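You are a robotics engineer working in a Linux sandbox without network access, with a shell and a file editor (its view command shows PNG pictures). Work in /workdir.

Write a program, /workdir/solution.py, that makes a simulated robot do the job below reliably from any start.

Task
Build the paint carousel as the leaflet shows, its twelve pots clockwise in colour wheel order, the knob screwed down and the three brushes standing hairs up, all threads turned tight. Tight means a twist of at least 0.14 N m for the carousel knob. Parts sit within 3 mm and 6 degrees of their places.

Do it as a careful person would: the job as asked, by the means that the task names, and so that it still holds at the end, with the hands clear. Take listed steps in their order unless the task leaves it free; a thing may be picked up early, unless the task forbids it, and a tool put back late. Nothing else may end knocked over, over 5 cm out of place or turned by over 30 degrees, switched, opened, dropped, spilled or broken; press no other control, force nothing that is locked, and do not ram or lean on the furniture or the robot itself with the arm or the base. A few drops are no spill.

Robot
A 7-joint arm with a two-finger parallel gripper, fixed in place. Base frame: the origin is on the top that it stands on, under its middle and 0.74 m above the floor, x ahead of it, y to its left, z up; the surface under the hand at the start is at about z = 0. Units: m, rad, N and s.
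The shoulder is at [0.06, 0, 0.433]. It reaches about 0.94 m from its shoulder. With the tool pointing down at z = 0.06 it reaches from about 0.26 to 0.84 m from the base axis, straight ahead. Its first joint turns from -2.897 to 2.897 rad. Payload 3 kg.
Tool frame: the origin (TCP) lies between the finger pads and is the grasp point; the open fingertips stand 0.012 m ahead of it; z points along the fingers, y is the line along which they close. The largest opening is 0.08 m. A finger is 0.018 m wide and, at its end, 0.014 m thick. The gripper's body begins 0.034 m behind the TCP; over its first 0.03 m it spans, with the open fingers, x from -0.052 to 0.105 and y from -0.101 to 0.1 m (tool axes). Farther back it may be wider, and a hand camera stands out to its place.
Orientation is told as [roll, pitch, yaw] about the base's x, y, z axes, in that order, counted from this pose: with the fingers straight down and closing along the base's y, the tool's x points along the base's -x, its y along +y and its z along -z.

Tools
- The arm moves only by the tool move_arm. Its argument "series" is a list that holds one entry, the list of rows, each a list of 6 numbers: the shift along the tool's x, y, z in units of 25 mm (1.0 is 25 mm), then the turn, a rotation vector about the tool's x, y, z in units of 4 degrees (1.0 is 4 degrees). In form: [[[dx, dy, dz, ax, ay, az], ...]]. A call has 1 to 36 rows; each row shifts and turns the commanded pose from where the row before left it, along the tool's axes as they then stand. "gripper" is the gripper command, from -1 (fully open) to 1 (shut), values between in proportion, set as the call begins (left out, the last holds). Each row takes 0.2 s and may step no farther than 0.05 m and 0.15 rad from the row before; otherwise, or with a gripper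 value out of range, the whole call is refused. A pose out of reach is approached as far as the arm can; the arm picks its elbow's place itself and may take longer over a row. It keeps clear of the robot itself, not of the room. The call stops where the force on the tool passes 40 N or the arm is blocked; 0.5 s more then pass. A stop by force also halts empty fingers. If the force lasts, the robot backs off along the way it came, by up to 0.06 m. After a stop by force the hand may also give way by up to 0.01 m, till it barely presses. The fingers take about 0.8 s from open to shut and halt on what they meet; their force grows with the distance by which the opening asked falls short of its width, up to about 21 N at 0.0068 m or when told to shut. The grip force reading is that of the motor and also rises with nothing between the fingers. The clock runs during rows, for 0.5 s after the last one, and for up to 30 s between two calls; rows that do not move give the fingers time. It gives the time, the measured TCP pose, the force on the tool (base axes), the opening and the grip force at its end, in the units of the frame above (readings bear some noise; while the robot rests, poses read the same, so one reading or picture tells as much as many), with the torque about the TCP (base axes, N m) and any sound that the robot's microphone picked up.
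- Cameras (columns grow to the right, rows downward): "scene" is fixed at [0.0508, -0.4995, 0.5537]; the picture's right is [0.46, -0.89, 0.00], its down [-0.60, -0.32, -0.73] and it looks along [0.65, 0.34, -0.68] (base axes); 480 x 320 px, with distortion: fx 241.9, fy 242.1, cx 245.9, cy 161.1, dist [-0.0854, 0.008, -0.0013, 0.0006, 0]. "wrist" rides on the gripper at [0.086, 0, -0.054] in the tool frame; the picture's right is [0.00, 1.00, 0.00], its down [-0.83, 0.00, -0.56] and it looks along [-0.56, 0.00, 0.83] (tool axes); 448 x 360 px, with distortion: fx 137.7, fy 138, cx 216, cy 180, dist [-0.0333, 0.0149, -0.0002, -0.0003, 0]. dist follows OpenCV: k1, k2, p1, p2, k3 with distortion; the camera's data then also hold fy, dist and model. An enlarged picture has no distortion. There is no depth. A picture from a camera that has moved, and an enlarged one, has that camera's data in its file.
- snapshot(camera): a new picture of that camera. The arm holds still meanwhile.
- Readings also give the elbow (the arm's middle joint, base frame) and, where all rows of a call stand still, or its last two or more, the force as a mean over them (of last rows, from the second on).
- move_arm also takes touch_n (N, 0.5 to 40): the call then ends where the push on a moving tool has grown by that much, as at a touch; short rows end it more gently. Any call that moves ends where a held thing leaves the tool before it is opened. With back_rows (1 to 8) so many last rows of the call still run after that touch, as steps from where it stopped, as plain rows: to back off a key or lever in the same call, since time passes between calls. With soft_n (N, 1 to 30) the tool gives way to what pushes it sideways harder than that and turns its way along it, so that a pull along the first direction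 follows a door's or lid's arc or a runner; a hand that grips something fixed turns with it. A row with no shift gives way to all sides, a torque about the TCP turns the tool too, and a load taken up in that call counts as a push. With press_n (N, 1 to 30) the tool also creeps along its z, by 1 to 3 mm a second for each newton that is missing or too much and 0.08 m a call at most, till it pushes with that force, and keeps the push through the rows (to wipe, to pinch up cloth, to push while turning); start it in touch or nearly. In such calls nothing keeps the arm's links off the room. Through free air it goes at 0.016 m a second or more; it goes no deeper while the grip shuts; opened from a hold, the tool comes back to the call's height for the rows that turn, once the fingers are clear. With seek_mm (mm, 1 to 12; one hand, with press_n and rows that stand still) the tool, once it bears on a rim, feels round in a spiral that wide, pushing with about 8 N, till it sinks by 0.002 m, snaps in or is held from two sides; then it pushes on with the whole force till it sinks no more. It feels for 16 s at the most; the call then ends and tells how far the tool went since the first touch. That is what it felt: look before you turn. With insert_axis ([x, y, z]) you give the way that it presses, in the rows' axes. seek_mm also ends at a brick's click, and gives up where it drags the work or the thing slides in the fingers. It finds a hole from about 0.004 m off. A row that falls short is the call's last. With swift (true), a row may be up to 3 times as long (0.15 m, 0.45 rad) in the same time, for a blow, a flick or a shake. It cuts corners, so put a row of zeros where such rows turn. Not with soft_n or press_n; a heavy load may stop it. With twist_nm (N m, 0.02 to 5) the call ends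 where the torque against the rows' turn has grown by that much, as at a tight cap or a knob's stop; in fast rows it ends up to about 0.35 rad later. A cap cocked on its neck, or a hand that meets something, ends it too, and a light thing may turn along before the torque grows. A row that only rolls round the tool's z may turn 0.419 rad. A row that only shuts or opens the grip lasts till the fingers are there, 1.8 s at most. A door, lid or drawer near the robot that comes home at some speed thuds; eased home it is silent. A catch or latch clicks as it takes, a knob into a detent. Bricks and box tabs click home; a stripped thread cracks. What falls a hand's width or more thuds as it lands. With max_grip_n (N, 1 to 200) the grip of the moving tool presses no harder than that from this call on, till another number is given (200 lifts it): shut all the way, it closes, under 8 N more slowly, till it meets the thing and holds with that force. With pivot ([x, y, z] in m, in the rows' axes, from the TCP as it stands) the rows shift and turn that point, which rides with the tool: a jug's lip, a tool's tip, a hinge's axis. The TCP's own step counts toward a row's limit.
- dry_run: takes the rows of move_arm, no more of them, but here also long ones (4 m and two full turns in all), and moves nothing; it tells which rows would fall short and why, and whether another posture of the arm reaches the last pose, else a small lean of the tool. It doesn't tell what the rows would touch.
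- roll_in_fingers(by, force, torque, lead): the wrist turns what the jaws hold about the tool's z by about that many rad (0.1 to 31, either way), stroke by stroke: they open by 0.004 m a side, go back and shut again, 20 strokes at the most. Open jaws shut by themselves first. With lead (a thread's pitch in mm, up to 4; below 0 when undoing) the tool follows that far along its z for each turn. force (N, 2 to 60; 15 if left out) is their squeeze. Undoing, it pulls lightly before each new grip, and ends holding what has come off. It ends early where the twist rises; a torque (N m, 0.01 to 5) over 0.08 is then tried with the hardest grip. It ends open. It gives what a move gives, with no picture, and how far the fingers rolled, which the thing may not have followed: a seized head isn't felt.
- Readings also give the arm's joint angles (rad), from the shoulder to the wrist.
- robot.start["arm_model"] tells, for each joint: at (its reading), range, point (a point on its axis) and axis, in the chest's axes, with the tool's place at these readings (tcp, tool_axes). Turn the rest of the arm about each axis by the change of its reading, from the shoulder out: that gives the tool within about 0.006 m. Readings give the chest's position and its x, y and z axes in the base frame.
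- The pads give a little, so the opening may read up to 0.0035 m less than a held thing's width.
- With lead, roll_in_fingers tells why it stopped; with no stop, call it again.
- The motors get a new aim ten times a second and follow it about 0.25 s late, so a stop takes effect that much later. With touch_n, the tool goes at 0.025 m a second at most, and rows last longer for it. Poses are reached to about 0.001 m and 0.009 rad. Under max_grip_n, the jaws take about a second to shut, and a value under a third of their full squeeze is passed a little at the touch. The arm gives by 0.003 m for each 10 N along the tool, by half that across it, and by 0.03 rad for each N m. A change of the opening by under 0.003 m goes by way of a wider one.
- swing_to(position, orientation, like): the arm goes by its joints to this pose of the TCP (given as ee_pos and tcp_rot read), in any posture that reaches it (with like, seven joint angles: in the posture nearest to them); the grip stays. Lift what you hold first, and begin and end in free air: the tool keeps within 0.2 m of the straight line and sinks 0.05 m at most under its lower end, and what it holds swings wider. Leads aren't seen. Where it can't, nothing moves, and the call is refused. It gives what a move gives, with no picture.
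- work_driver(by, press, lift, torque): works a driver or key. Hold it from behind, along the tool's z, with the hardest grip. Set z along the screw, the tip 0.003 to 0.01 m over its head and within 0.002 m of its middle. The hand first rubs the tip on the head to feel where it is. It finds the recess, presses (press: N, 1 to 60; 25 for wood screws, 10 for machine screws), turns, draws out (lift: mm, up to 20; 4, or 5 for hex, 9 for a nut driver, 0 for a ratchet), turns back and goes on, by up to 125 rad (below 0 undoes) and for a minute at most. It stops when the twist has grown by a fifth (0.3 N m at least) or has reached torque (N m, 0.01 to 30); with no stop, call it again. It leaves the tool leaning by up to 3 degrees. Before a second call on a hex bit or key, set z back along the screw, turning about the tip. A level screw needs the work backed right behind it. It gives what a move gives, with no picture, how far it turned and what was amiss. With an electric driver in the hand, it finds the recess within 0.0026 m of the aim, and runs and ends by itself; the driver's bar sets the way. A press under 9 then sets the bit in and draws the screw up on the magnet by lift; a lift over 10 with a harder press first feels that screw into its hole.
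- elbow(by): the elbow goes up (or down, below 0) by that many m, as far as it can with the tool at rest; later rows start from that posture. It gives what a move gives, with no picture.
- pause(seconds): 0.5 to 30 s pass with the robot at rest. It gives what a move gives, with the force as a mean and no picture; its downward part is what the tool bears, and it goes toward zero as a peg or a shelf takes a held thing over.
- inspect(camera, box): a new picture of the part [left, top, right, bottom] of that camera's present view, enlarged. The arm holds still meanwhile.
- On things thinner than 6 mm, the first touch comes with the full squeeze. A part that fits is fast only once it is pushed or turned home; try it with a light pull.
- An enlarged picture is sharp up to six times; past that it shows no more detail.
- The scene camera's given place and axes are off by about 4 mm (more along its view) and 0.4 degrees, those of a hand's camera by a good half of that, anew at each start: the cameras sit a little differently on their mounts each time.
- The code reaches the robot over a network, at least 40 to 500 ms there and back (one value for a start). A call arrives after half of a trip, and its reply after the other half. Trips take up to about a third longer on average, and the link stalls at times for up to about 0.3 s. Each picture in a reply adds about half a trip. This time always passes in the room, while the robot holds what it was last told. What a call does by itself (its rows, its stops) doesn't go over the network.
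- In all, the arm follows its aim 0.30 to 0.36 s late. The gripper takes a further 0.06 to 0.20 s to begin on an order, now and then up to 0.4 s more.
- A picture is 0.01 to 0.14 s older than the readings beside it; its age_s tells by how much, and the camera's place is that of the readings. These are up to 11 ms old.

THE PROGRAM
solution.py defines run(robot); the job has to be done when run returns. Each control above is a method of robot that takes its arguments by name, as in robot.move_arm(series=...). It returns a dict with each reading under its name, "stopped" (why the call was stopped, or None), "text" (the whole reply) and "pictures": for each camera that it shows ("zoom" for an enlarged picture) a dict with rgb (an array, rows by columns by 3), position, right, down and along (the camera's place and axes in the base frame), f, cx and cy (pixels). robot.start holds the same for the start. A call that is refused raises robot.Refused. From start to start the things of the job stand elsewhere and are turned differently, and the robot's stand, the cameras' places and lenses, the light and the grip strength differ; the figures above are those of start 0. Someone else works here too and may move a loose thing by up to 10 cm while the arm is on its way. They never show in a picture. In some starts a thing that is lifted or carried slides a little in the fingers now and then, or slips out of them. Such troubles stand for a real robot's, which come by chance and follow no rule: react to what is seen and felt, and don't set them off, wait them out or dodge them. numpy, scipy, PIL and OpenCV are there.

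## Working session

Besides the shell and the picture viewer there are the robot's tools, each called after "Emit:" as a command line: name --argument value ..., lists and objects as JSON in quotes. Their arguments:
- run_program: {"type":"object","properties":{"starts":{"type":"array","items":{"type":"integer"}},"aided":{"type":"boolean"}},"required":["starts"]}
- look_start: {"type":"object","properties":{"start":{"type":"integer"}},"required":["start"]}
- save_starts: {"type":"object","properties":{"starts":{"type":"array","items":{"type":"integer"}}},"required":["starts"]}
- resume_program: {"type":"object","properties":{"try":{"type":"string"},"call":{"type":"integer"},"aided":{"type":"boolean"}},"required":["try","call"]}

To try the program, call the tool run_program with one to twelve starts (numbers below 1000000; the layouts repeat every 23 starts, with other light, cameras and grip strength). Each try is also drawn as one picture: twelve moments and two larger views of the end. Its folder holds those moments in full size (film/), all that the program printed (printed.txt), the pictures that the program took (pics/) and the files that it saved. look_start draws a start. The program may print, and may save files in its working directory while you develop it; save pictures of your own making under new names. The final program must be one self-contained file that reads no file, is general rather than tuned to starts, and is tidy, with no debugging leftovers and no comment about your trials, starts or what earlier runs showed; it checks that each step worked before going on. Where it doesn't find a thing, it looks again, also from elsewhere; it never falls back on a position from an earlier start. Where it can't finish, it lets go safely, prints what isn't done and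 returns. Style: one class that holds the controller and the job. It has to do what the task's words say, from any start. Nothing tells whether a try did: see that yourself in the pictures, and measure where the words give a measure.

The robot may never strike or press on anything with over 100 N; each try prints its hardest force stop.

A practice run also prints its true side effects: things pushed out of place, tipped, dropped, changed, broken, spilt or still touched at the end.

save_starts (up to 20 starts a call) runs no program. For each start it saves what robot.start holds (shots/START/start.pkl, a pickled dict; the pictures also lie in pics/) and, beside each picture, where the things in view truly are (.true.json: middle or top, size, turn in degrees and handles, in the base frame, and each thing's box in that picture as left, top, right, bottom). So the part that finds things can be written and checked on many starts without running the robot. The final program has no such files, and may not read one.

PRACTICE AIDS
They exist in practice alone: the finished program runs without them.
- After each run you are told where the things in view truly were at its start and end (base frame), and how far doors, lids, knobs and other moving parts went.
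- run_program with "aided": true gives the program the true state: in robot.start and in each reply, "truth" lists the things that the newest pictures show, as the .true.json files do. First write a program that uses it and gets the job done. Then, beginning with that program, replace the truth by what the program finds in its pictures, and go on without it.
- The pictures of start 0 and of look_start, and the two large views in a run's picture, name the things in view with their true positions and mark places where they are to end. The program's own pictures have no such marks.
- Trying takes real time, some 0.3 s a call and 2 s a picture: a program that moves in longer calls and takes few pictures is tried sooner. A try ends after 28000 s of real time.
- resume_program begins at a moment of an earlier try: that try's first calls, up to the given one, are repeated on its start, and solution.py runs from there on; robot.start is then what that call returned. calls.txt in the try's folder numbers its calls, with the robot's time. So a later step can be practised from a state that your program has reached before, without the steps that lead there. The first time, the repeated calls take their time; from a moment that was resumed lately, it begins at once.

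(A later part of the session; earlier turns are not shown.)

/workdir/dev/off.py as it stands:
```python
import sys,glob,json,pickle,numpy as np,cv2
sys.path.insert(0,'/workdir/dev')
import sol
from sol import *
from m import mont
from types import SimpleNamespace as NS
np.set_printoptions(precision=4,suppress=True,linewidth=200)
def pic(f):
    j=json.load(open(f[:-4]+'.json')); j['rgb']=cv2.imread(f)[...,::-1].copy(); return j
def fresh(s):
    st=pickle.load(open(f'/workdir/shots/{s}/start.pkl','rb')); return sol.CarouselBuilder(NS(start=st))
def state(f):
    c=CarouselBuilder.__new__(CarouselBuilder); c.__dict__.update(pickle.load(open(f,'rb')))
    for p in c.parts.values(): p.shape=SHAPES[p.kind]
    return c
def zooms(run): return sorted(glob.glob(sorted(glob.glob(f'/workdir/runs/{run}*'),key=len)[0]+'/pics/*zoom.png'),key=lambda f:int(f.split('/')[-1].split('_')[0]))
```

```bash
cd /workdir; cat src/50_move.py
```

```text
    # ------------------------------------------------------------ moving

    def read(self, reading):
        """Takes in the robot's reply; notices when the held part has left the hand."""
        self.reading = reading
        self.tcp, self.joints = np.array(reading["ee_pos"]), np.array(reading["joint angles"])
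        self.axes = Rotation.from_euler("xyz", reading["tcp_rot"]).as_matrix() @ TOOL_DOWN
        about = bearing(self.tcp) - self.joints[4] - self.joints[6]
        yaw = about + wrap(np.arctan2(-self.axes[0, 1], self.axes[1, 1]) - about)
        self.pose = np.r_[self.tcp, yaw, np.arctan2(self.axes[2, 0], -self.axes[2, 2])]
        self.opening = reading["gripper_width"]
        if self.held and self.opening < max(self.held.shape.grip[0], .005):
            part, self.held = self.held, None
            part.state, part.xy, part.z, part.tilt = "lost", self.tcp[:2], 0., 0.
            raise RuntimeError(f"the {part.name} slipped out of the fingers")
        return reading

    def follow(self, poses, **options):
        """Runs the tool through the poses; False if it was stopped."""
        poses = np.vstack([self.line(start, end, .045) for start, end in zip([self.pose, *poses], poses)])
        for first in range(0, len(poses), 35):
            rows, place, axes = [], self.tcp, self.axes
            for pose in poses[first:first + 35]:
                goal = tool_axes(pose[3], pose[4])
                turn = Rotation.from_matrix(axes.T @ goal).as_rotvec(degrees=True)
                rows.append([float(n) for n in (*((pose[:3] - place) @ axes / .025), *(turn / 4))])
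                place, axes = pose[:3], goal
            if self.read(self.robot.move_arm(series=[rows + [[0.] * 6]], **options))["stopped"]:
                return False
            if np.linalg.norm(self.tcp - place) > .012:
                return False
        return True

    @staticmethod
    def line(start, end, step=.025):
        """Poses on the straight way from start (left out) to end."""
        count = max(np.linalg.norm(end[:3] - start[:3]) / step, np.linalg.norm(end[3:] - start[3:]) / .12, 1)
        return np.linspace(start, end, int(np.ceil(count)) + 1)[1:]

    @staticmethod
    def arc(start, end, step=.025, bulge=0.):
        """Poses on a way that curves round the arm's base, bulging outward by so much."""
        polar = [np.r_[np.linalg.norm(pose[:2] - WAIST), bearing(pose), pose[2:]] for pose in (start, end)]
        change = polar[1] - polar[0]
        length = np.linalg.norm([abs(change[0]) + 3 * abs(bulge), change[1] * max(polar[0][0], polar[1][0]),
                                 change[2]])
        count = int(np.ceil(max(length / step, np.linalg.norm(change[3:]) / .11, 1)))
        way = np.linspace(*polar, count + 1)[1:]
        way[:, 0] += bulge * np.sin(np.linspace(0, np.pi, count + 1)[1:])
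        return np.c_[WAIST + way[:, :1] * heading(way[:, 1]), way[:, 2:]]

    def go(self, pose):
        if not self.follow(self.line(self.pose, pose)):
            raise RuntimeError("the arm was held up")

    def feel(self, pose, step=.005, force=4.):
        """Moves slowly and stops at a touch; False if there was one."""
        return self.follow(self.line(self.pose, pose, step), touch_n=force)

    def settle(self, pose):
        """Takes out the arm's small errors at a pose."""
        for _ in range(2):
            if np.linalg.norm(self.tcp - pose[:3]) > .0008:
                self.follow(self.line(self.pose, pose))

    def seek(self):
        """Presses the held part down and feels round till it sinks."""
        self.read(self.robot.move_arm(series=[[[0.] * 6] * 3], press_n=7, seek_mm=3,
                                      insert_axis=(-self.axes[2]).tolist()))

    def set_jaws(self, opening):
        """Opens the jaws to a width; 0 shuts them hard."""
        command = float(np.clip(1 - opening / .04, -1, 1))
        self.read(self.robot.move_arm(series=[[[0.] * 6] * 3], gripper=command))

    def swing(self, pose, joints):
        """Goes to a pose in the given posture, by the joints, if that way is clear."""
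        way = np.linspace(self.joints, joints, 16)
        tcp, tool, _, _ = self.forward(way)
        if self.hand_gaps(tcp, tool, self.opening, self.load()).min() < .02 or self.arm_gaps(way).min() < .01:
            return False
        turn = Rotation.from_matrix(tool_axes(pose[3], pose[4]) @ TOOL_DOWN).as_euler("xyz")
        try:
            reading = self.robot.swing_to(position=pose[:3].tolist(), orientation=turn.tolist(),
                                          like=joints.tolist())
        except self.robot.Refused:
            return False
        self.read(self.robot.pause(seconds=.5))
        return not reading["stopped"]

    def within_reach(self, poses):
        """As inverse, after shifting the poses that it misses toward the middle of the arm's range."""
        def solve(poses):
            joints, reached = self.inverse(poses)
            return joints, reached & (self.arm_gaps(joints)[:, :len(STAND_COLUMNS)].min(1) > .01)

        poses = poses.copy()
        joints, reached = solve(poses)
        step = .012 * heading(bearing(poses)) * np.sign(.55 - np.linalg.norm(poses[:, :2] - WAIST, axis=1))[:, None]
        for count in range(1, 12):
            missed = np.flatnonzero(~reached)
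            if len(missed):
                shifted = poses[missed] + np.c_[count * step[missed], np.zeros((len(missed), 3))]
                postures, better = solve(shifted)
                poses[missed[better]], joints[missed[better]], reached[missed] = shifted[better], postures[better], better
        return poses, joints, reached

    def plan_travel(self, goal):
        """The lowest safe way to a pose: the legs up, across and down, and the posture after the second."""
        load, start = self.load(), self.pose
        local = np.vstack([HAND, finger_points(self.opening)] + ([] if load is None else [load]))
        hang = max(-(local @ tool_axes(0., pose[4]).T)[:, 2].min() for pose in (start, goal))
        far = np.linalg.norm(goal[:2] - start[:2]) > .02 or np.abs(goal[3:] - start[3:]).max() > .1
        levels = np.arange(.075 + hang if far else min(start[2], goal[2]), .56, .025)

        def roomy(gaps, margin):
            return np.all(gaps >= np.minimum(gaps[[0, -1]].min(0) - .002, margin))

        for margin, bulge in ((.025, 0), (.025, -.06), (.025, .06), (.02, -.15), (.008, 0)):
            for level in levels:
                ends = [np.r_[pose[:2], max(level, pose[2]), pose[3:]] for pose in (start, goal)]
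                legs = [self.line(start, ends[0]), self.arc(*ends, bulge=bulge), self.line(ends[1], goal)]
                across = slice(len(legs[0]) - 1, -len(legs[2]))
                if not roomy(self.pose_gaps(np.vstack(legs)[across], self.opening, load), margin):
                    continue
                way, joints, reached = self.within_reach(np.vstack(legs))
                if not reached[across.start + 3 if margin < .01 else 0:].all():
                    continue
                gaps = np.c_[self.pose_gaps(way, self.opening, load), self.arm_gaps(joints)]
                if gaps[across][-1].min() > MIN_GAP and roomy(gaps[across], margin) and roomy(gaps, .008):
                    return np.split(way, [across.start + 1, across.stop]), joints[across][-1]
        raise RuntimeError("there is no clear way for the arm")

    def travel(self, goal):
        """Goes up, across and down to a pose."""
        (up, across, down), posture = self.plan_travel(goal)
        if up[-1, 2] > self.tcp[2] + .002 and not self.follow(up):
            raise RuntimeError("the arm was held up")
        arrived = self.follow(across)
        if self.reading["stopped"] and np.linalg.norm(self.reading["ft_force"]) > 10:
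            raise RuntimeError("the arm met something on its way")
        arrived &= np.abs(self.pose[3:] - goal[3:]).max() < .04
        if not arrived or np.abs(self.joints - posture).max() > .45:
            if not self.swing(across[-1], posture) and not arrived:
                raise RuntimeError("the arm cannot get there")
        if np.linalg.norm(self.tcp - goal[:3]) > .002 and not self.follow(down):
            raise RuntimeError("the arm was held up")

    def look_down(self, xy, height, lean=.35, back=0., turn=None):
        """Puts the camera over a place, or back from it, at this height or as near to that as is safe."""
        side = bearing(xy)
        turns = np.arange(-1.75, 3.4, .25)
        wish = self.pose[3] - bearing(self.pose) if turn is None else turn
        yaws = side + turns[np.argsort(np.abs(turns - wish))][:None if turn is None else 5]
        inward = heading(side) * np.sign(.55 - np.linalg.norm(xy - WAIST))
        options = sorted(((rise, shift) for rise in np.arange(0, .55 - height, .04) for shift in (0, .04, .08, .12)),
                         key=lambda option: option[0] + 2 * option[1])
        for rise, shift in options:
            camera = np.c_[xy + shift * inward - back * heading(yaws), height + rise + 0 * yaws]
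            poses = np.c_[camera - tool_axes(yaws, lean) @ CAMERA, yaws, lean + 0 * yaws]
            ahead = np.arctan2(np.sum((xy - camera[:, :2]) * heading(yaws), 1), min(height - .04, .15) + rise)
            poses = poses[(ahead + lean < .8) & (self.pose_gaps(poses, self.opening, self.load()).min(1) > .025)]
            if len(poses):
                joints, reached = self.inverse(poses)
                poses = poses[reached & (self.arm_gaps(joints).min(1) > .025)]
            if len(poses):
                self.travel(poses[0])
                return
        raise RuntimeError("the camera cannot get a view from above")

    # ------------------------------------------------------------ planning grips

    def way_out(self, pose, opening, load, lift, skip):
        """Poses that lead from a pose up into free air: a lift, maybe a step aside, then up."""
        local = np.vstack([HAND, finger_points(opening)] + ([] if load is None else [load]))
        clear = max(.068 - (local @ tool_axes(0., pose[4]).T)[:, 2].min(), pose[2] + lift + .03)
        asides = [np.zeros(2)] + [distance * heading(pose[3] + k * np.pi / 4)
                                  for distance in (.02, .045, .08, .12) for k in (4, 0, 3, 5, 1, 7, 2, 6)]
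        best = None
        for aside in asides:
            for rise in (lift, lift + .02)[:1 + aside.any()]:
                corners = [pose + np.r_[0, 0, rise, 0, 0], pose + np.r_[aside, rise, 0, 0],
                           np.r_[pose[:2] + aside, clear, pose[3:]]]
                above = np.r_[corners[2][:2], max(clear, .26), pose[3:]]
                way = np.vstack([corners[:1], self.line(corners[0], corners[1], .012),
                                 self.line(corners[1], above, .018)])
                gap = self.pose_gaps(way, opening, load, skip).min()
                if gap > MIN_GAP and (best is None or gap > best[0] + .002):
                    best = gap, corners if aside.any() else corners[2:]
            if best and best[0] > min(.008, self.pose_gaps(pose[None], opening, None, skip).min() - .002):
                break

    def plan_reach(self, part, hold, xy, z):
        """The best way for the hand to take a part from a place, or to leave it there; None if there is none."""
        form, skip, side = part.shape, [part.name], bearing(xy)
        opening, load = self.jaw_opening(part), self.load_points(part, hold)
        turns = np.arange(-1.85, 3.5, np.radians(5)) if hold.yaw is None else .8 + wrap(hold.yaw - side - .8)
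        poses = grip_poses(form, hold, xy, z, side + turns)
        if abs(poses[0, 4]) > 1.65:
            return None
        gaps = self.pose_gaps(poses, opening, skip=skip)
        poses, gaps = poses[gaps.min(1) > MIN_GAP], gaps[gaps.min(1) > MIN_GAP]
        if not len(poses):
            return None
        joints, reached = self.inverse(poses)
        gaps = np.c_[gaps, self.arm_gaps(joints).min(1)]
        slack = np.minimum(joints - self.model["range"][:, 0], self.model["range"][:, 1] - joints).min(1)
        costs = ((np.maximum(.018 - gaps, 0) / .01)**2).sum(1) + np.maximum(.35 - slack, 0) * 3
        costs += .05 * np.abs(poses[:, 3] - side - self.pose[3] + bearing(self.pose)) + .1 * np.abs(joints[:, 4])
        usable = np.flatnonzero(reached & (gaps.min(1) > MIN_GAP))
        on_post = z > .02 and np.linalg.norm(xy - self.foot.xy) < .025
        lift = POST.top + .012 - z if on_post else max(form.free, .02 * (z > .02))
        clear = max(lift, (load @ tool_axes(0., poses[0, 4]).T)[:, 2].max() + .017)
        for k in usable[np.argsort(costs[usable])][:12]:
            full = self.way_out(poses[k], 2 * form.grip[0], load, lift, skip)
            empty = full and self.way_out(poses[k], opening, None, clear, skip)
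            if (empty and self.leads_up(full, 2 * form.grip[0], load, skip)
                    and self.leads_up(empty, opening, None, skip)):
                return Record(pose=poses[k], full=full, empty=empty, hold=hold, xy=xy, z=z, cost=costs[k])
        return None

    def leads_up(self, corners, opening, load, skip):
        """Whether the arm can follow a way out, and go on from its end to a travelling height."""
        onward = self.line(corners[-1], np.r_[corners[-1][:2], max(corners[-1][2], .27), corners[-1][3:]])
        way, joints, reached = self.within_reach(np.vstack([*corners, onward]))
        return (reached.all() and np.allclose(way[:len(corners)], corners) and self.arm_gaps(joints).min() > MIN_GAP
                and self.pose_gaps(way[len(corners):], opening, load, skip).min() > MIN_GAP)

    @staticmethod
    def jaw_opening(part):
        return 2 * part.shape.grip[0] + (.012 if part.kind == "pot" else .016)

    def holds(self, part, leans):
        """The grips on a part as it stands or lies, best first, high enough for the fingertips."""
        form, floor = part.shape, part.z * (part.z > .02)
        options = [(lean, 0., None) for lean in leans]
        if part.tilt:
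            options = [(lean, sign * part.tilt, None if part.tilt == np.pi else part.facing + np.pi * (sign < 0))
                       for sign in (1, -1) for lean in (.85, .72, .45, .25, 0, -.25, -.45, -.55)]
            options.sort(key=lambda option: abs(option[0] - option[1]))
        for lean, tilt, yaw in options:
            turn, shift = stance(form, np.zeros(2), part.z, tilt)
            point = np.array([0, 0, form.grip[1] if np.cos(tilt) > -.5 else form.height - form.grip[1]])
            height = (shift + turn @ point)[2] - floor
            thin = height < .008
            tip = .012 * np.cos(lean) + .0095 * abs(np.sin(lean)) + (.0008 if thin else .0025)
            rise = max(tip - height, .004 * (tilt == np.pi / 2 or tilt == -np.pi / 2))
            hold = Record(offset=point + rise * turn[2], lean=lean - tilt, tilt=tilt, yaw=yaw)
            x, _, z = self.load_points(part, hold).T
            meets_palm = ((z < -.0335) & (x > -.054) & (x < .0205)).any()
            seen_end_on = part.kind == "brush" and .9 < hold.lean < 1.15
            if not (meets_palm or seen_end_on) and (not thin or abs(lean) < (.5 if tilt else .1)):
                yield hold

    def plan_drop(self, part, hold, xy, z, tilt=0.):
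        """The way to leave a part at a place, let go as low as the hand can take it; or None."""
        hold = changed(hold, tilt=tilt, yaw=None)
        tips = (finger_points(0) @ tool_axes(0., hold.lean + tilt).T)[:, 2].min()
        lowest = max(z, .001 - tips - grip_poses(part.shape, hold, xy, 0, 0)[0, 2])
        highest = POST.shoulder - .008 if z > .02 and part.kind in SEATS else .01 * (z == 0)
        for height in np.arange(lowest, max(highest, lowest + .001), .004):
            plan = self.plan_reach(part, hold, xy, height)
            if plan:
                plan.cost += (height - z) * (60 if z else 300)
                return plan
        return None

    def plan_rest(self, part, hold, spots):
        """The way to leave a part at one of these spots: standing if it can be done, else lying."""
        tilts = (np.pi / 2, -np.pi / 2)
        tilts = tilts + (1.2, -1.2) if part.kind == "brush" else (0., .2, -.2, .35, -.35) + tilts
        for tilt in tilts:
            for xy in spots:
                plan = self.plan_drop(part, hold, xy, 0, tilt)
                if plan:
                    plan.cost += 6 * abs(tilt)
                    return plan
        return None

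    def plan_move(self, part, leans, plan_leaving):
        """The way to take a part with the grip that also suits its leaving; or None."""
        best = None
        for rank, hold in enumerate(self.holds(part, leans)):
            if best and best[0] < .4 * rank:
                break
            take = self.plan_reach(part, hold, part.xy, part.z)
            leave = take and plan_leaving(hold)
            if leave and (best is None or take.cost + leave.cost + .4 * rank < best[0]):
                best = take.cost + leave.cost + .4 * rank, take

    def free_spots(self, part, near):
        """Places on the table with room for a part and the hand, best first."""
        grid = np.stack(np.meshgrid(*[np.arange(a, b, .02) for a, b in zip(*self.bounds)]), -1).reshape(-1, 2)
        radius, reach = max(part.shape.radius, part.shape.height / 2), np.linalg.norm(grid - WAIST, axis=1)
        grid = grid[self.open_ground(grid) & self.on_table(grid, radius + .06) & (reach > .3) & (reach < .72)
                    & (np.linalg.norm(grid - self.foot.xy, axis=1) > .21 + radius)]
        column = np.stack([np.c_[grid, np.full(len(grid), z)] for z in (.012, .08)], 1)
        room = self.gaps(column, radius + .06, [part.name]).min(1) + .06
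        cost = np.linalg.norm(grid - near, axis=1) - 6 * room
        spots = []
        for xy in grid[np.argsort(cost)][:150]:
            if all(np.linalg.norm(xy - other) > .06 for other in spots):
                spots.append(xy)
        return spots[:6]
```

```bash
cd /workdir; cat src/60_job.py; cat dev/tail.py
```

```text
    # ------------------------------------------------------------ handling parts

    def take(self, part, leans, plan_leaving):
        """Picks a part up with a grip that suits its leaving; False if there is none."""
        form, opening = part.shape, self.jaw_opening(part)
        for attempt in range(5):
            plan = self.plan_move(part, leans, plan_leaving)
            if plan is None:
                return False
            self.set_jaws(opening)
            self.travel(plan.empty[-1])
            if attempt < 2 and self.follow_moves():
                continue
            facing = part.facing
            self.measure_part(part)
            yaw = plan.pose[3] + (plan.hold.yaw is not None) * wrap(part.facing - facing)
            pose = grip_poses(form, plan.hold, part.xy, part.z, yaw)[0]
            if self.pose_gaps(pose[None], opening, skip=[part.name]).min() > .002:
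                break
        else:
            raise RuntimeError(f"the {part.name} does not keep still")
        shift = pose - plan.pose
        self.settle(plan.empty[-1] + shift)
        self.way_back = [corner + shift for corner in plan.empty]
        for corner in [*self.way_back[-2::-1], pose]:
            if not self.feel(corner, .01) and np.linalg.norm(self.tcp - corner[:3]) > .002:
                raise RuntimeError(f"the hand touched something on its way to the {part.name}")
        self.settle(pose)
        self.grip(part)
        turn, origin = stance(form, part.xy, part.z, plan.hold.tilt, self.pose[3])
        self.hold = changed(plan.hold, offset=(self.tcp - origin) @ turn * [1, 0, 1],
                            lean=self.pose[4] - plan.hold.tilt)
        self.held, part.state, part.handled = part, "held", True
        self.way_back = [corner + shift for corner in plan.full]
        if part.kind != "brush":
            self.learn_hold(True)
        self.follow(self.line(self.pose, pose + [0, 0, form.free, 0, 0], .006))
        self.back_out()
        if part.kind == "brush":
            self.learn_hold(False)
        return True

    def grip(self, part):
        """Shuts the jaws hard, and makes sure by their opening that they have the part."""
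        self.set_jaws(0)
        if abs(self.opening + .0007 - 2 * part.shape.grip[0]) > .003:
            part.state = "lost"
            self.set_jaws(self.jaw_opening(part))
            raise RuntimeError(f"the jaws missed the {part.name}")

    def back_out(self):
        """Leaves a tight place by the corners that were noted on the way in."""
        while self.way_back:
            if self.way_back[0][2] > self.tcp[2] - .003:
                self.go(self.way_back[0])
            self.way_back.pop(0)

    def pose_for(self, xy, z, yaw):
        """The pose that has the held part's lowest point at this place."""
        return grip_poses(self.held.shape, self.hold, xy, z, yaw)[0]

    def underside(self):
        return self.tcp[2] - self.pose_for(self.tcp[:2], 0, 0)[2]

    def bring(self, plan_leaving):
        """Carries the held part over the place where it is to be left; returns the plan for that."""
        for _ in range(4):
            plan = plan_leaving(self.hold)
            if plan is None:
                raise RuntimeError(f"the hand cannot leave the {self.held.name} as it now holds it")
            self.travel(plan.full[-1])
            if not self.measure_hold():
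                break
        self.hold.tilt, self.way_back = plan.hold.tilt, list(plan.full)
        for corner in plan.full[-2::-1]:
            self.feel(corner)
        return plan

    def insert(self, plan, rim, depth):
        """Lowers the held part past a rim that may catch it."""
        firm, yaw = self.held.kind in SEATS, plan.pose[3]
        for attempt in range(6):
            aim = plan.xy + .0012 * (attempt > 1 and not firm) * heading(yaw + attempt * 2.1)
            for z in (rim + .012, rim + .005):
                if not self.feel(self.pose_for(aim, z, yaw)) and self.underside() > rim + .014:
                    raise RuntimeError(f"something is in the way of the {self.held.name}")
            if self.measure_hold():
                continue
            self.feel(self.pose_for(aim, rim - depth - .001, yaw), .002)
            if self.underside() > rim - depth + .0012 and not self.measure_hold() and firm:
                self.seek()
            if self.underside() < rim - depth + .0012:
                return
        raise RuntimeError(f"the {self.held.name} does not go in")

    def lower(self, z, seated):
        """Lowers the held part straight down to a height; if it is to be seated there, till it bears."""
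        def step_to(height):
            return self.pose + np.r_[.00015 * np.array(self.reading["ft_force"][:2]), height - self.underside(), 0, 0]

        on_post, stalls = self.held.kind in SEATS and z > .02, 0
        for _ in range(14):
            before = self.underside()
            if before < z + .005 or self.feel(step_to(z + .004 * seated), force=6. + 3 * stalls * on_post):
                break
            if on_post and abs(self.underside() - POST.shoulder) < .005:
                self.seek()
            elif self.underside() > before - .003:
                stalls += 1
                if stalls > 1 + 2 * on_post:
                    break
        if self.underside() > z + .007:
            self.measure_hold()
        if self.underside() > z + .007:
            raise RuntimeError(f"the {self.held.name} is held up on its way down")
        for _ in range(3 * seated):
            before = self.underside()
            self.feel(step_to(z - .002), .0015, 3.)
            if not z + .0008 < self.underside() < before - .0005:
                break

    def release(self, plan, z, state):
        """Lets the held part go where it is, and leaves it."""
        part, self.held = self.held, None
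        part.xy, part.z, part.tilt, part.state = plan.xy, z, 0., state
        shift = np.r_[self.tcp[:2] - plan.pose[:2], 0, self.pose[3:] - plan.pose[3:]]
        self.way_back = [corner + shift for corner in plan.empty]
        self.set_jaws(self.jaw_opening(part))
        self.follow(self.line(self.pose, self.pose + [0, 0, .012 * (len(plan.empty) == 1), 0, 0], .006))
        self.back_out()

    def put_down(self, spots):
        """Leaves the held part on the table at the first of these spots that the hand can use."""
        part = self.held
        plan = self.bring(lambda hold: self.plan_rest(part, hold, spots))
        self.lower(plan.z, plan.z < .001)
        self.release(plan, 0., "loose")
        if abs(plan.hold.tilt) > 1 or not self.sits(part, part.xy, 0., .008):
            part.state = "lost"

    def move_aside(self, part):
        """Carries a part to an open place on the table, and sets it upright as far as the hand can."""
        spots = self.free_spots(part, part.xy)
        if not self.take(part, UPRIGHT, lambda hold: self.plan_rest(part, hold, spots[:3])):
            raise RuntimeError(f"the hand cannot get at the {part.name}")
        self.put_down(spots)

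    # ------------------------------------------------------------ the job

    def make_room(self):
        """Moves away the parts that the turntable would land on, cover or hem in."""
        def in_the_way(part):
            away = np.linalg.norm(part.xy - self.foot.xy)
            if not .14 + part.shape.face[0] < away < .25:
                return away < .25
            self.reserved = [(*self.foot.xy, .128, SEATS["turntable"], .08)]
            plan = self.plan_move(part, UPRIGHT, lambda hold: Record(cost=0))
            self.reserved = []
            return plan is None or plan.cost > 5

        for _ in range(8):
            self.measure_post()
            crowding = [part for part in self.parts.values()
                        if part.state == "loose" and part.kind not in ("turntable", "brush") and in_the_way(part)]
            if not crowding:
                return
            self.move_aside(max(crowding, key=lambda part: part.shape.face[1]))
        raise RuntimeError("there is no room for the turntable")

    def hardest_hole(self, brush):
        """The empty hole of the block that would be hardest to fill once the others are."""
        def cost(xy):
            self.reserved = [(*other, .006, BRUSH_HOLES.floor, BRUSH_HOLES.floor + brush.shape.height)
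                             for other in self.holes if other is not xy]
            plans = [self.plan_drop(brush, hold, xy, BRUSH_HOLES.floor) for hold in self.holds(brush, brush.shape.leans)]
            self.reserved = []
            return min((plan.cost + 3 * rank for rank, plan in enumerate(plans) if plan), default=np.inf)

        return max(self.holes, key=cost)

    def place_for(self, part):
        """Measures where a part belongs: xy, the height of its underside there, and the rim that it must pass."""
        if part.kind == "pot":
            if self.pockets is None:
                self.read_wheel()
            return self.pockets[list(WHEEL).index(part.name)], POCKETS.floor, POCKETS.rim
        if part.kind == "brush":
            self.read_block()
            return self.hardest_hole(part), BRUSH_HOLES.floor, BRUSH_HOLES.rim
        if part.kind == "turntable":
            self.make_room()
        elif part.kind in ("washer", "sleeve"):
            self.measure_post()
        return self.foot.xy, SEATS[part.kind], POST.top

    def mount(self, part):
        """Puts a part in its place; one that stands or lies awkwardly is first set up in the open."""
        def plan_leaving(hold):
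            if part.kind != "knob" or abs(hold.lean) < .06 and abs(hold.offset[0]) < .0015:
                return self.plan_drop(part, hold, xy, seat)
            return None

        xy, seat, rim = self.place_for(part)
        if part.tilt > 1 and part.shape.printed or not self.take(part, part.shape.leans, plan_leaving):
            self.move_aside(part)
            return
        plan = self.bring(plan_leaving)
        self.insert(plan, rim, .003 if part.kind == "knob" else .0055)
        if part.kind == "knob":
            self.held, part.state, part.xy, part.z, part.tilt = None, "mounted", xy, seat, 0.
            self.screw_down(part)
            return
        self.lower(plan.z, plan.z < seat + .001)
        self.release(plan, seat, "mounted")
        if part.kind == "pot":
            self.read_wheel()
        elif not self.sits(part, xy, seat):
            part.state = "lost"
        if part.state != "mounted":
            raise RuntimeError(f"the {part.name} does not sit in its place")

    def screw_down(self, knob):
        """Runs the knob, which is between the jaws, down its thread and turns it tight."""
        for _ in range(6):
            height = self.tcp[2]
            reading = self.read(self.robot.roll_in_fingers(by=15, force=30, torque=.19, lead=POST.lead_mm))
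            if reading["stopped"] or self.tcp[2] > height - .001:
                break
        self.tighten(knob)

    def tighten(self, knob):
        """Turns the knob on in small steps with the hardest grip, until the wrist feels that it is tight."""
        pose = np.r_[self.foot.xy, knob.z + knob.shape.grip[1] + .001, bearing(self.foot.xy) + .5, 0]
        self.set_jaws(self.jaw_opening(knob))
        self.back_out()
        self.way_back = [pose + [0, 0, .05, 0, 0]]
        self.travel(self.way_back[0])
        self.feel(pose)
        self.grip(knob)
        twists = [0., 0.]
        while len(twists) < 30 and self.twist < POST.tight + .06:
            twists.append(self.read(self.robot.move_arm(series=[[[0, 0, 0, 0, 0, .4]]]))["ft_torque"][2])
            self.twist = max(self.twist, np.mean(twists[-3:]))
        self.set_jaws(self.jaw_opening(knob))
        self.back_out()
        if not self.sits(knob, knob.xy, knob.z):
            self.twist = 0.
            raise RuntimeError("the knob is not down on the block")

    def undone(self):
        """The parts whose steps are still to be done, in the leaflet's order."""
        return [part for part in self.parts.values()
                if part.state != "mounted" or part.kind == "knob" and self.twist < POST.tight + .01]

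    def step(self, part):
        """Does the next thing that a part needs."""
        part.tries += 1
        if part.kind == "foot":
            self.get_bearings(part.tries)
        elif part.state == "lost":
            part.sought = True
            self.find(part)
            part.sought = False
        elif part.state == "loose":
            self.mount(part)
        else:
            self.tighten(part)

    def recover(self):
        """After a setback: backs out, frees the hand and measures the carousel afresh."""
        self.back_out()
        if self.held:
            self.put_down(self.free_spots(self.held, self.tcp[:2]))
        if self.foot.state == "mounted":
            self.measure_post()
        if self.parts["turntable"].state == "mounted":
            self.read_wheel()

    def let_go(self):
        """Sets down whatever is still held right where it is, and lifts the hand clear."""
        part, self.held, self.way_back = self.held, None, []
        if part:
            self.feel(np.r_[self.tcp[:2], .015, self.pose[3:]])
            part.state, part.xy = "lost", self.tcp[:2]
            self.set_jaws(self.jaw_opening(part))
        self.feel(np.r_[self.tcp[:2], max(self.tcp[2], .33), self.pose[3:]], force=10.)

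    def build(self):
        """Works through the leaflet, going back to any step that has come undone."""
        setbacks = 0
        while self.undone() and self.undone()[0].tries < MAX_TRIES and setbacks < MAX_TRIES:
            try:
                if setbacks > 2:
                    self.let_go()
                if setbacks:
                    self.recover()
                setbacks, undone = 0, self.undone()
                self.step(next((part for part in undone if part.state == "lost" and not part.sought), undone[0]))
                if not self.undone():
                    self.read_wheel()
            except (RuntimeError, self.robot.Refused) as error:
                print(f"Setback: {error}")
                setbacks += 1
        self.let_go()
        names = ", ".join(part.name for part in self.undone())
        print(f"Not done: {names}." if names else f"The carousel is built; the knob took {self.twist:.2f} N m.")


def run(robot):
    CarouselBuilder(robot).build()


# ================================================================ DEV ONLY
import pickle, time, traceback, base64, sys, os, zlib
STATE = None
DEVOPT = {}
#STATE_HERE
np.set_printoptions(precision=4, suppress=True, linewidth=220)
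LOG = open("log.txt", "w")
DEPTH = [0]


def log(*a):
    LOG.write("  " * DEPTH[0] + " ".join(str(x) for x in a) + "\n"); LOG.flush()


def short(x):
    if isinstance(x, Record):
        if hasattr(x, "name"): return x.name + ("" if not hasattr(x, "score") else "@%s z%.4f t%.2f f%.2f s%.2f" % (x.xy, x.z, x.tilt, x.facing, x.score))
        if hasattr(x, "rgb"): return "view"
        if hasattr(x, "pose"): return "plan(%s cost %.2f z %.3f tilt %.2f n%d/%d)" % (x.pose, x.cost, x.z, x.hold.tilt, len(x.full), len(x.empty))
        if hasattr(x, "offset"): return "hold(%s %.3f)" % (x.offset, x.lean)
        return "rec"
    if callable(x): return "fn"
    if isinstance(x, (list, tuple)) and len(x) > 4: return "[%d]" % len(x)
    if isinstance(x, (list, tuple)): return "[" + ",".join(short(y) for y in x[:8]) + "]"
    if isinstance(x, dict): return "{" + ",".join(k + ":" + short(v) for k, v in x.items()) + "}"
    if isinstance(x, np.ndarray): return str(x) if x.size < 14 and x.dtype != object else "arr%s" % (x.shape,)
    if isinstance(x, (float, np.floating)): return "%.4f" % x
    return str(x)


class Spy:
    def __init__(self, robot):
        self._r, self.n, self.start, self.Refused, self.truth = robot, DEVOPT.get("call", 0), robot.start, robot.Refused, {}
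        self.keep(robot.start)

    def keep(self, r):
        t = r.get("truth")
        if t:
            for th in (t["things"] if isinstance(t, dict) else t):
                self.truth[th["name"]] = (self.n, th)

    def __getattr__(self, name):
        f = getattr(self._r, name)

        def call(**k):
            self.n += 1
            r = f(**k)
            self.keep(r)
            a = {q: v for q, v in k.items() if q != "series"}
            if name == "inspect": log("#%d inspect" % self.n, a["box"])
            else:
                log("#%d %s t=%.0f rows=%s" % (self.n, name, r["t"], len(k["series"][0]) if "series" in k else ""), short(a) if name != "swing_to" else "", r["ee_pos"], "F", r.get("mean force", r["ft_force"]), "T", r["ft_torque"], "w", r["gripper_width"], r["finger_force"],
                    "STOP " + r["stopped"][:60] if r["stopped"] else "", {q: v for q, v in r.items() if q not in ("t", "ee_pos", "tcp_rot", "ft_force", "mean force", "ft_torque", "gripper_width", "finger_force", "joint angles", "elbow", "chest position", "chest axes", "stopped", "text", "pictures", "truth") and "joints allow" not in q} or "",
                    *[l for l in r["text"].split("\n") if "sound" in l or "heard" in l])
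            return r
        return call


NAMES = {"foot": "carousel foot", "washer": "bronze washer", "turntable": "pot turntable", "sleeve": "spacer sleeve", "block": "brush block", "knob": "carousel knob"}
QUIET = set("standing undone outline_in slide_onto fit_part hide_others floors berths plan_rest free_spots back_out grip fit_turned search_hold within_reach plan_travel colour_share edge_score plan_drop sharpen set_post view_held forward inverse obstacles gaps hand_gaps pose_gaps arm_gaps load_points load make_view balance hide eye project chart on_table open_ground edges read follow line arc go feel settle set_jaws way_out plan_reach jaw_opening usual_hold pose_for underside loose hide_tall hide_part snap fit".split())


def wrapm(name, f):
    def g(self, *a, **k):
        if name in ("step",):
            d = {q: v for q, v in self.__dict__.items() if q not in ("robot", "reading", "views")}
            pickle.dump(d, open("state_%04d.pkl" % self.robot.n, "wb"))
        log(">", name, *[short(x) + (" " + x.state if name == "step" else "") for x in a], *["%s=%s" % (q, short(v)) for q, v in k.items()])
        DEPTH[0] += 1; t = time.process_time()
        try:
            r = f(self, *a, **k)
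        except Exception as e:
            DEPTH[0] -= 1
            log("! %s %r" % (name, e)); raise
        DEPTH[0] -= 1
        t = time.process_time() - t
        extra = ""
        if name in ("measure_hold", "learn_hold"): extra = short(self.hold)
        if name == "measure_post": extra = short(self.foot.xy)
        if name == "calibrate": extra = short(self.lens)
        if name == "read_wheel": extra = "p0 %s centre %s" % (self.pockets[0], self.pockets.mean(0))
        if name == "read_block": extra = short(self.holes)
        if name == "tighten": extra = "twist %.3f" % self.twist
        if name == "find_all": extra = "lost " + short([p.name for p in self.parts.values() if p.state == "lost"])
        part = a[1][0] if name == "locate" else self.foot if name == "measure_post" else self.held if name in ("measure_hold", "learn_hold") else None
        if part is not None:
            th = self.robot.truth.get(NAMES.get(part.name, part.name + " paint pot"))
            if th:
                extra += " TRUE@%d %s" % (th[0], {q: v for q, v in th[1].items() if q not in ("name", "box")})
                if name in ("measure_hold", "learn_hold"):
                    extra += " EST %s" % (self.tcp - self.axes @ tool_axes(0., self.hold.lean).T @ (self.hold.offset - [0, 0, part.shape.solids[-1][2] / 2]))
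        if r is not None or extra or t > 1.5: log("<", name, short(r) if r is not None else "", extra, "cpu %.1f" % t if t > 1.5 else "")
        return r
    return g


def devfit(self, views, outlines, place, guess, *a, **k):
    x, support = _fit(self, views, outlines, place, guess, *a, **k)
    who = sys._getframe(1).f_code.co_name
    log("fit", who, short(x), "support %.2f" % support)
    if len(views) == 1:
        turn, shift = place(x)
        im = np.clip(views[0].rgb, 0, 255).astype("uint8")
        im[views[0].clear == 0] //= 2
        im = cv2.resize(im, None, fx=1.5, fy=1.5, interpolation=cv2.INTER_CUBIC)
        for p in (self.project(views[0], outlines[0][0] @ turn.T + shift) + .5) * 1.5 - .5:
            if np.abs(p).max() < 3000: cv2.circle(im, tuple(int(round(v * 16)) for v in p), 16, (255, 0, 255), -1, cv2.LINE_AA, 4)
        cv2.putText(im, "%.2f" % support, (4, 40), 0, .6, (255, 255, 0), 1)
        fn = "f%04d_%s.jpg" % (self.robot.n, who)
        if support >= BEST.get(fn, -1):
            BEST[fn] = support
            cv2.imwrite(fn, im[..., ::-1])
    return x, support


BEST = {}
_fit = CarouselBuilder.fit
CarouselBuilder.fit = devfit
for _n, _f in list(vars(CarouselBuilder).items()):
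    if callable(_f) and not _n.startswith("_") and _n not in QUIET and not isinstance(_f, staticmethod):
        setattr(CarouselBuilder, _n, wrapm(_n, _f))


def run(robot):
    spy = Spy(robot)
    try:
        if STATE:
            c = CarouselBuilder.__new__(CarouselBuilder)
            c.__dict__.update(pickle.loads(zlib.decompress(base64.b64decode(STATE))))
            for p in c.parts.values(): p.shape = SHAPES[p.kind]
            c.robot = spy; c.read(spy.start)
        else:
            c = CarouselBuilder(spy)
        DEVOPT.get("pre", lambda c: None)(c)
        c.build()
    except Exception:
        log(traceback.format_exc()); print(traceback.format_exc()[-120:])
    log("cpu total %.0f" % time.process_time())
```

```bash
cd /workdir; cat dev/opt_sideviews.py; cat dev/sim.py; cat dev/simall.sh; cat dev/diag4.py
```

```text
def exp(self):
    import json
    meta=[]
    for name,zc,dist in (("knob",.034,.105),("sleeve",.034,.105),("washer",.036,.125),("green",.036,.135),("block",.036,.15),("turntable",.04,.23),("brush 1",.06,.14),("brush 1",.13,.14),("brush 3",.1,.2)):
        p=self.parts[name]
        h=p.shape.solids[-1][2]
        if zc<.1 and name!="brush 3":
            try:
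                self.look_down(p.xy,max(.17,h+.13)); self.snap(np.r_[p.xy,p.z+h],p.shape.face[0]+.012); meta.append((name,"top",self.robot.n))
            except RuntimeError as e: log(e)
        yaws=bearing(p.xy)+np.arange(-1.7,3.3,.1); done=[]
        for lean in (-.85,-.7,-.5):
            cam=np.c_[p.xy-dist*heading(yaws),zc+0*yaws+(lean+.85)*.06]
            poses=np.c_[cam-tool_axes(yaws,lean)@CAMERA,yaws,lean+0*yaws]
            g=np.min([self.pose_gaps(poses+[0,0,dz,0,0],.08).min(1) for dz in (0,.03,.06,.1)],0)
            j,r=self.inverse(poses); ok=r&(g>.012)&(self.arm_gaps(j).min(1)>.02)
            for k in np.flatnonzero(ok):
                if len(done)<2 and all(abs(yaws[k]-y)>.7 for y in done):
                    try:
                        self.travel(poses[k]); self.read(self.robot.pause(seconds=.5))
                        self.snap(np.r_[p.xy,p.z+h/2 if p.kind!="brush" else zc-.005],max(p.shape.face[0],min(h/2,.03 if zc!=.1 else .08))+.008); meta.append((name,"side",self.robot.n)); done.append(yaws[k])
                    except RuntimeError as e: log(e)
    pickle.dump(meta,open("meta.pkl","wb"))
CarouselBuilder.build=exp
# offline planner test with a teleporting robot
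from off import *
import time
class Sim(CarouselBuilder):
    def at(s,pose):
        j,r=s.inverse(pose[None]); s.pose,s.tcp,s.joints,s.axes=pose.copy(),pose[:3].copy(),j[0],tool_axes(pose[3],pose[4]); return r[0]
    def follow(s,poses,**k):
        s.path+=np.linalg.norm(np.diff(np.vstack([s.pose,poses])[:,:3],axis=0),axis=1).sum()
        if not s.at(np.array(poses[-1])): s.notes.append('unreached %s'%s.pose)
        return True
    def set_jaws(s,w): s.opening=w
    def grip(s,p): s.opening=2*p.shape.grip[0]
    def follow_moves(s): return False
    def measure_part(s,p): pass
    def learn_hold(s,r): pass
    def measure_hold(s): return False
    def measure_post(s): s.look_down(s.foot.xy,.3)
    def sits(s,p,xy,z,t=0): s.look_down(xy,z+p.shape.height+.15+p.shape.radius/2,0,.12); return True
    def read_wheel(s):
        s.look_down(s.foot.xy,.3); s.pockets=s.foot.xy+.1*heading(np.arctan2(*s.leaflet.back[::-1])+s.a0-np.arange(12)*np.pi/6)
    def read_block(s):
        s.look_down(s.foot.xy,.3)
        s.holes=[xy for xy in s.foot.xy+.0195*heading(s.a1+np.arange(3)*2*np.pi/3) if all(np.linalg.norm(xy-b.xy)>.015 for b in s.brushes if b.state=='mounted')]
    def screw_down(s,k):
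        pose=np.r_[s.foot.xy,.1525,bearing(s.foot.xy)+.5,0]; s.opening=.04; s.back_out(); s.travel(pose+[0,0,.05,0,0]); s.sits(k,k.xy,k.z); s.twist=.2
        ps=np.tile(pose,(20,1)); ps[:,3]+=np.linspace(-3,3,20); j,r=s.inverse(ps)
        g=min(s.pose_gaps(ps,.04,skip=['knob','foot','block']).min(),s.arm_gaps(j[r]).min())
        if g<.015: s.notes.append('roll gap %.3f'%g)
    def move_aside(s,p): s.notes.append('aside '+p.name); super().move_aside(p)
    def find(s,p): raise RuntimeError('lost '+p.name)
    def plan_move(s,p,l,f):
        r=super().plan_move(p,l,f)
        if r and r.cost>4: s.notes.append('%s take %.1f'%(p.name,r.cost))
        return r
    def bring(s,f):
        r=super().bring(f)
        if r.cost>7: s.notes.append('%s leave %.1f z%.3f l%.2f'%(s.held.name,r.cost,r.z,r.pose[4]))
        return r
def sim(n,seed=0):
    c=Sim.__new__(Sim); c.__dict__.update(pickle.load(open(f'/workdir/dev/st{n}.pkl','rb')))
    for p in c.parts.values(): p.shape=SHAPES[p.kind]
    g=np.random.default_rng(seed+100*n); c.a0,c.a1=g.uniform(-.26,.26),g.uniform(0,2.1)
    c.reserved=[]
    c.notes,c.path,c.reading,c.robot=[],0,{'stopped':None,'ft_force':[0,0,0]},NS(Refused=KeyError)
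    c.at(np.r_[.45,0,.4,0,0]); return c
if __name__=="__main__":
    import sol; sol.MAX_TRIES=3
    import io,contextlib
    for n in map(int,sys.argv[2:]):
        c=sim(n,int(sys.argv[1])); t=time.time(); o=io.StringIO()
        with contextlib.redirect_stdout(o): c.build()
        L=list(dict.fromkeys(l[:70] for l in o.getvalue().split('\n') if l and 'is built' not in l))
        print(n,'%.0fs'%(time.time()-t),list(dict.fromkeys(c.notes)),L,flush=True)
#!/bin/sh
cd /workdir/dev; export OMP_NUM_THREADS=1 OPENBLAS_NUM_THREADS=1
python sim.py ${1:-0} 0 2 4 6 8 10 12 14 16 18 20 22 > /tmp/s0.txt 2>&1 & python sim.py ${1:-0} 1 3 5 7 9 11 13 15 17 19 21 > /tmp/s1.txt 2>&1; wait
cat /tmp/s0.txt /tmp/s1.txt | grep -v "^ " | sort -n | tr -d "'" | sed 's/Setback: the //g; s/Not done: \([a-z0-9 ]*\).*/STOP \1/'
from diag import *
for n in (3,11,12,14):
    c=sim(n); p=c.parts['red']; L=c.leaflet
    edge=[e[3]-e[:2]@L.middle for e in c.table if e[:2]@L.back>.9][0]
    print(n,'edge %.3f pot back %.3f side %.3f'%(edge,(p.xy-L.middle)@L.back,-(p.xy-L.middle)@L.along-.2125))
    for gap in (0,.02):
        c.walls[0]=np.r_[L.back,0,L.back@L.middle+edge+gap]; print('  ',gap,why(c,p,p.xy,0,(0,.25,-.25,.45,-.45,.72,1.0)))
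c=sim(19); p=c.parts['violet']; print(why(c,p,p.xy,0,(.45,-.45,.58,-.55,.72,.85,1.)))
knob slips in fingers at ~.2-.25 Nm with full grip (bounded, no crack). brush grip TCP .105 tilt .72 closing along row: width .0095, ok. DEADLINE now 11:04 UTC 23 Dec
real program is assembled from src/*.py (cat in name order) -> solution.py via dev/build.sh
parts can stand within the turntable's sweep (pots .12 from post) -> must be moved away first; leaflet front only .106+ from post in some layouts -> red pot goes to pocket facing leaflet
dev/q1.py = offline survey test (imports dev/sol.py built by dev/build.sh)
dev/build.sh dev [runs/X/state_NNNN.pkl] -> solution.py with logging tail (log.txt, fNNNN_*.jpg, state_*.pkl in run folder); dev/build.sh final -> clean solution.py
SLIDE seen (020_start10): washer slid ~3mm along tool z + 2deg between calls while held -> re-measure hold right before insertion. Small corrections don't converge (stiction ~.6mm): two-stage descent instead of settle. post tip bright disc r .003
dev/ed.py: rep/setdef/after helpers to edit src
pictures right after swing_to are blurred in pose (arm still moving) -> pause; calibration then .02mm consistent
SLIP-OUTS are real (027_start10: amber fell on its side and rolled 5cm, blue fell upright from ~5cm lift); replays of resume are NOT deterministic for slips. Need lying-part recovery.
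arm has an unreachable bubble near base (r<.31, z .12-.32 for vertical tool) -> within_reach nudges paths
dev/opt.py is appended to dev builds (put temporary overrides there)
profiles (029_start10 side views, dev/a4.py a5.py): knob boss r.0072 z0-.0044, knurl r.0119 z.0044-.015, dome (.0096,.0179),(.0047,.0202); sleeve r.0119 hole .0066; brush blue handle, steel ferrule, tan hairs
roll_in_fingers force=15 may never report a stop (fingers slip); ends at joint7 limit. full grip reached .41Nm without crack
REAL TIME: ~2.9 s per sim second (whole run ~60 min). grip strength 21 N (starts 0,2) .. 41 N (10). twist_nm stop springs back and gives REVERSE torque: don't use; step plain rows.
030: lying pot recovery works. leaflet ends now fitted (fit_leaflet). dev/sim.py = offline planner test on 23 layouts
```

Emit:
look_start --start 11

```text
t: 0.0
ee_pos: [0.3133, 0.3849, 0.2682]
tcp_rot: [0.0, 0.0, 0.0]
ft_force: [-0.6, 0.3, -0.7]
ft_torque: [-0.01, 0.02, -0.02]
gripper_width: 0.0798
finger_force: 0.1
joint angles: [0.988, 0.021, 0.002, 2.525, 0.0, 0.593, 0.99]
elbow: [0.1086, 0.0751, 0.746]
chest position: [-0.0001, -0.0001, 0.4329]
chest axes: [[1.0, -0.0002, 0.0], [0.0002, 1.0, 0.0], [0.0, 0.0, 1.0]]
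pictures: runs/031_start11/pics/000_scene.png, runs/031_start11/pics/000_wrist.png
```

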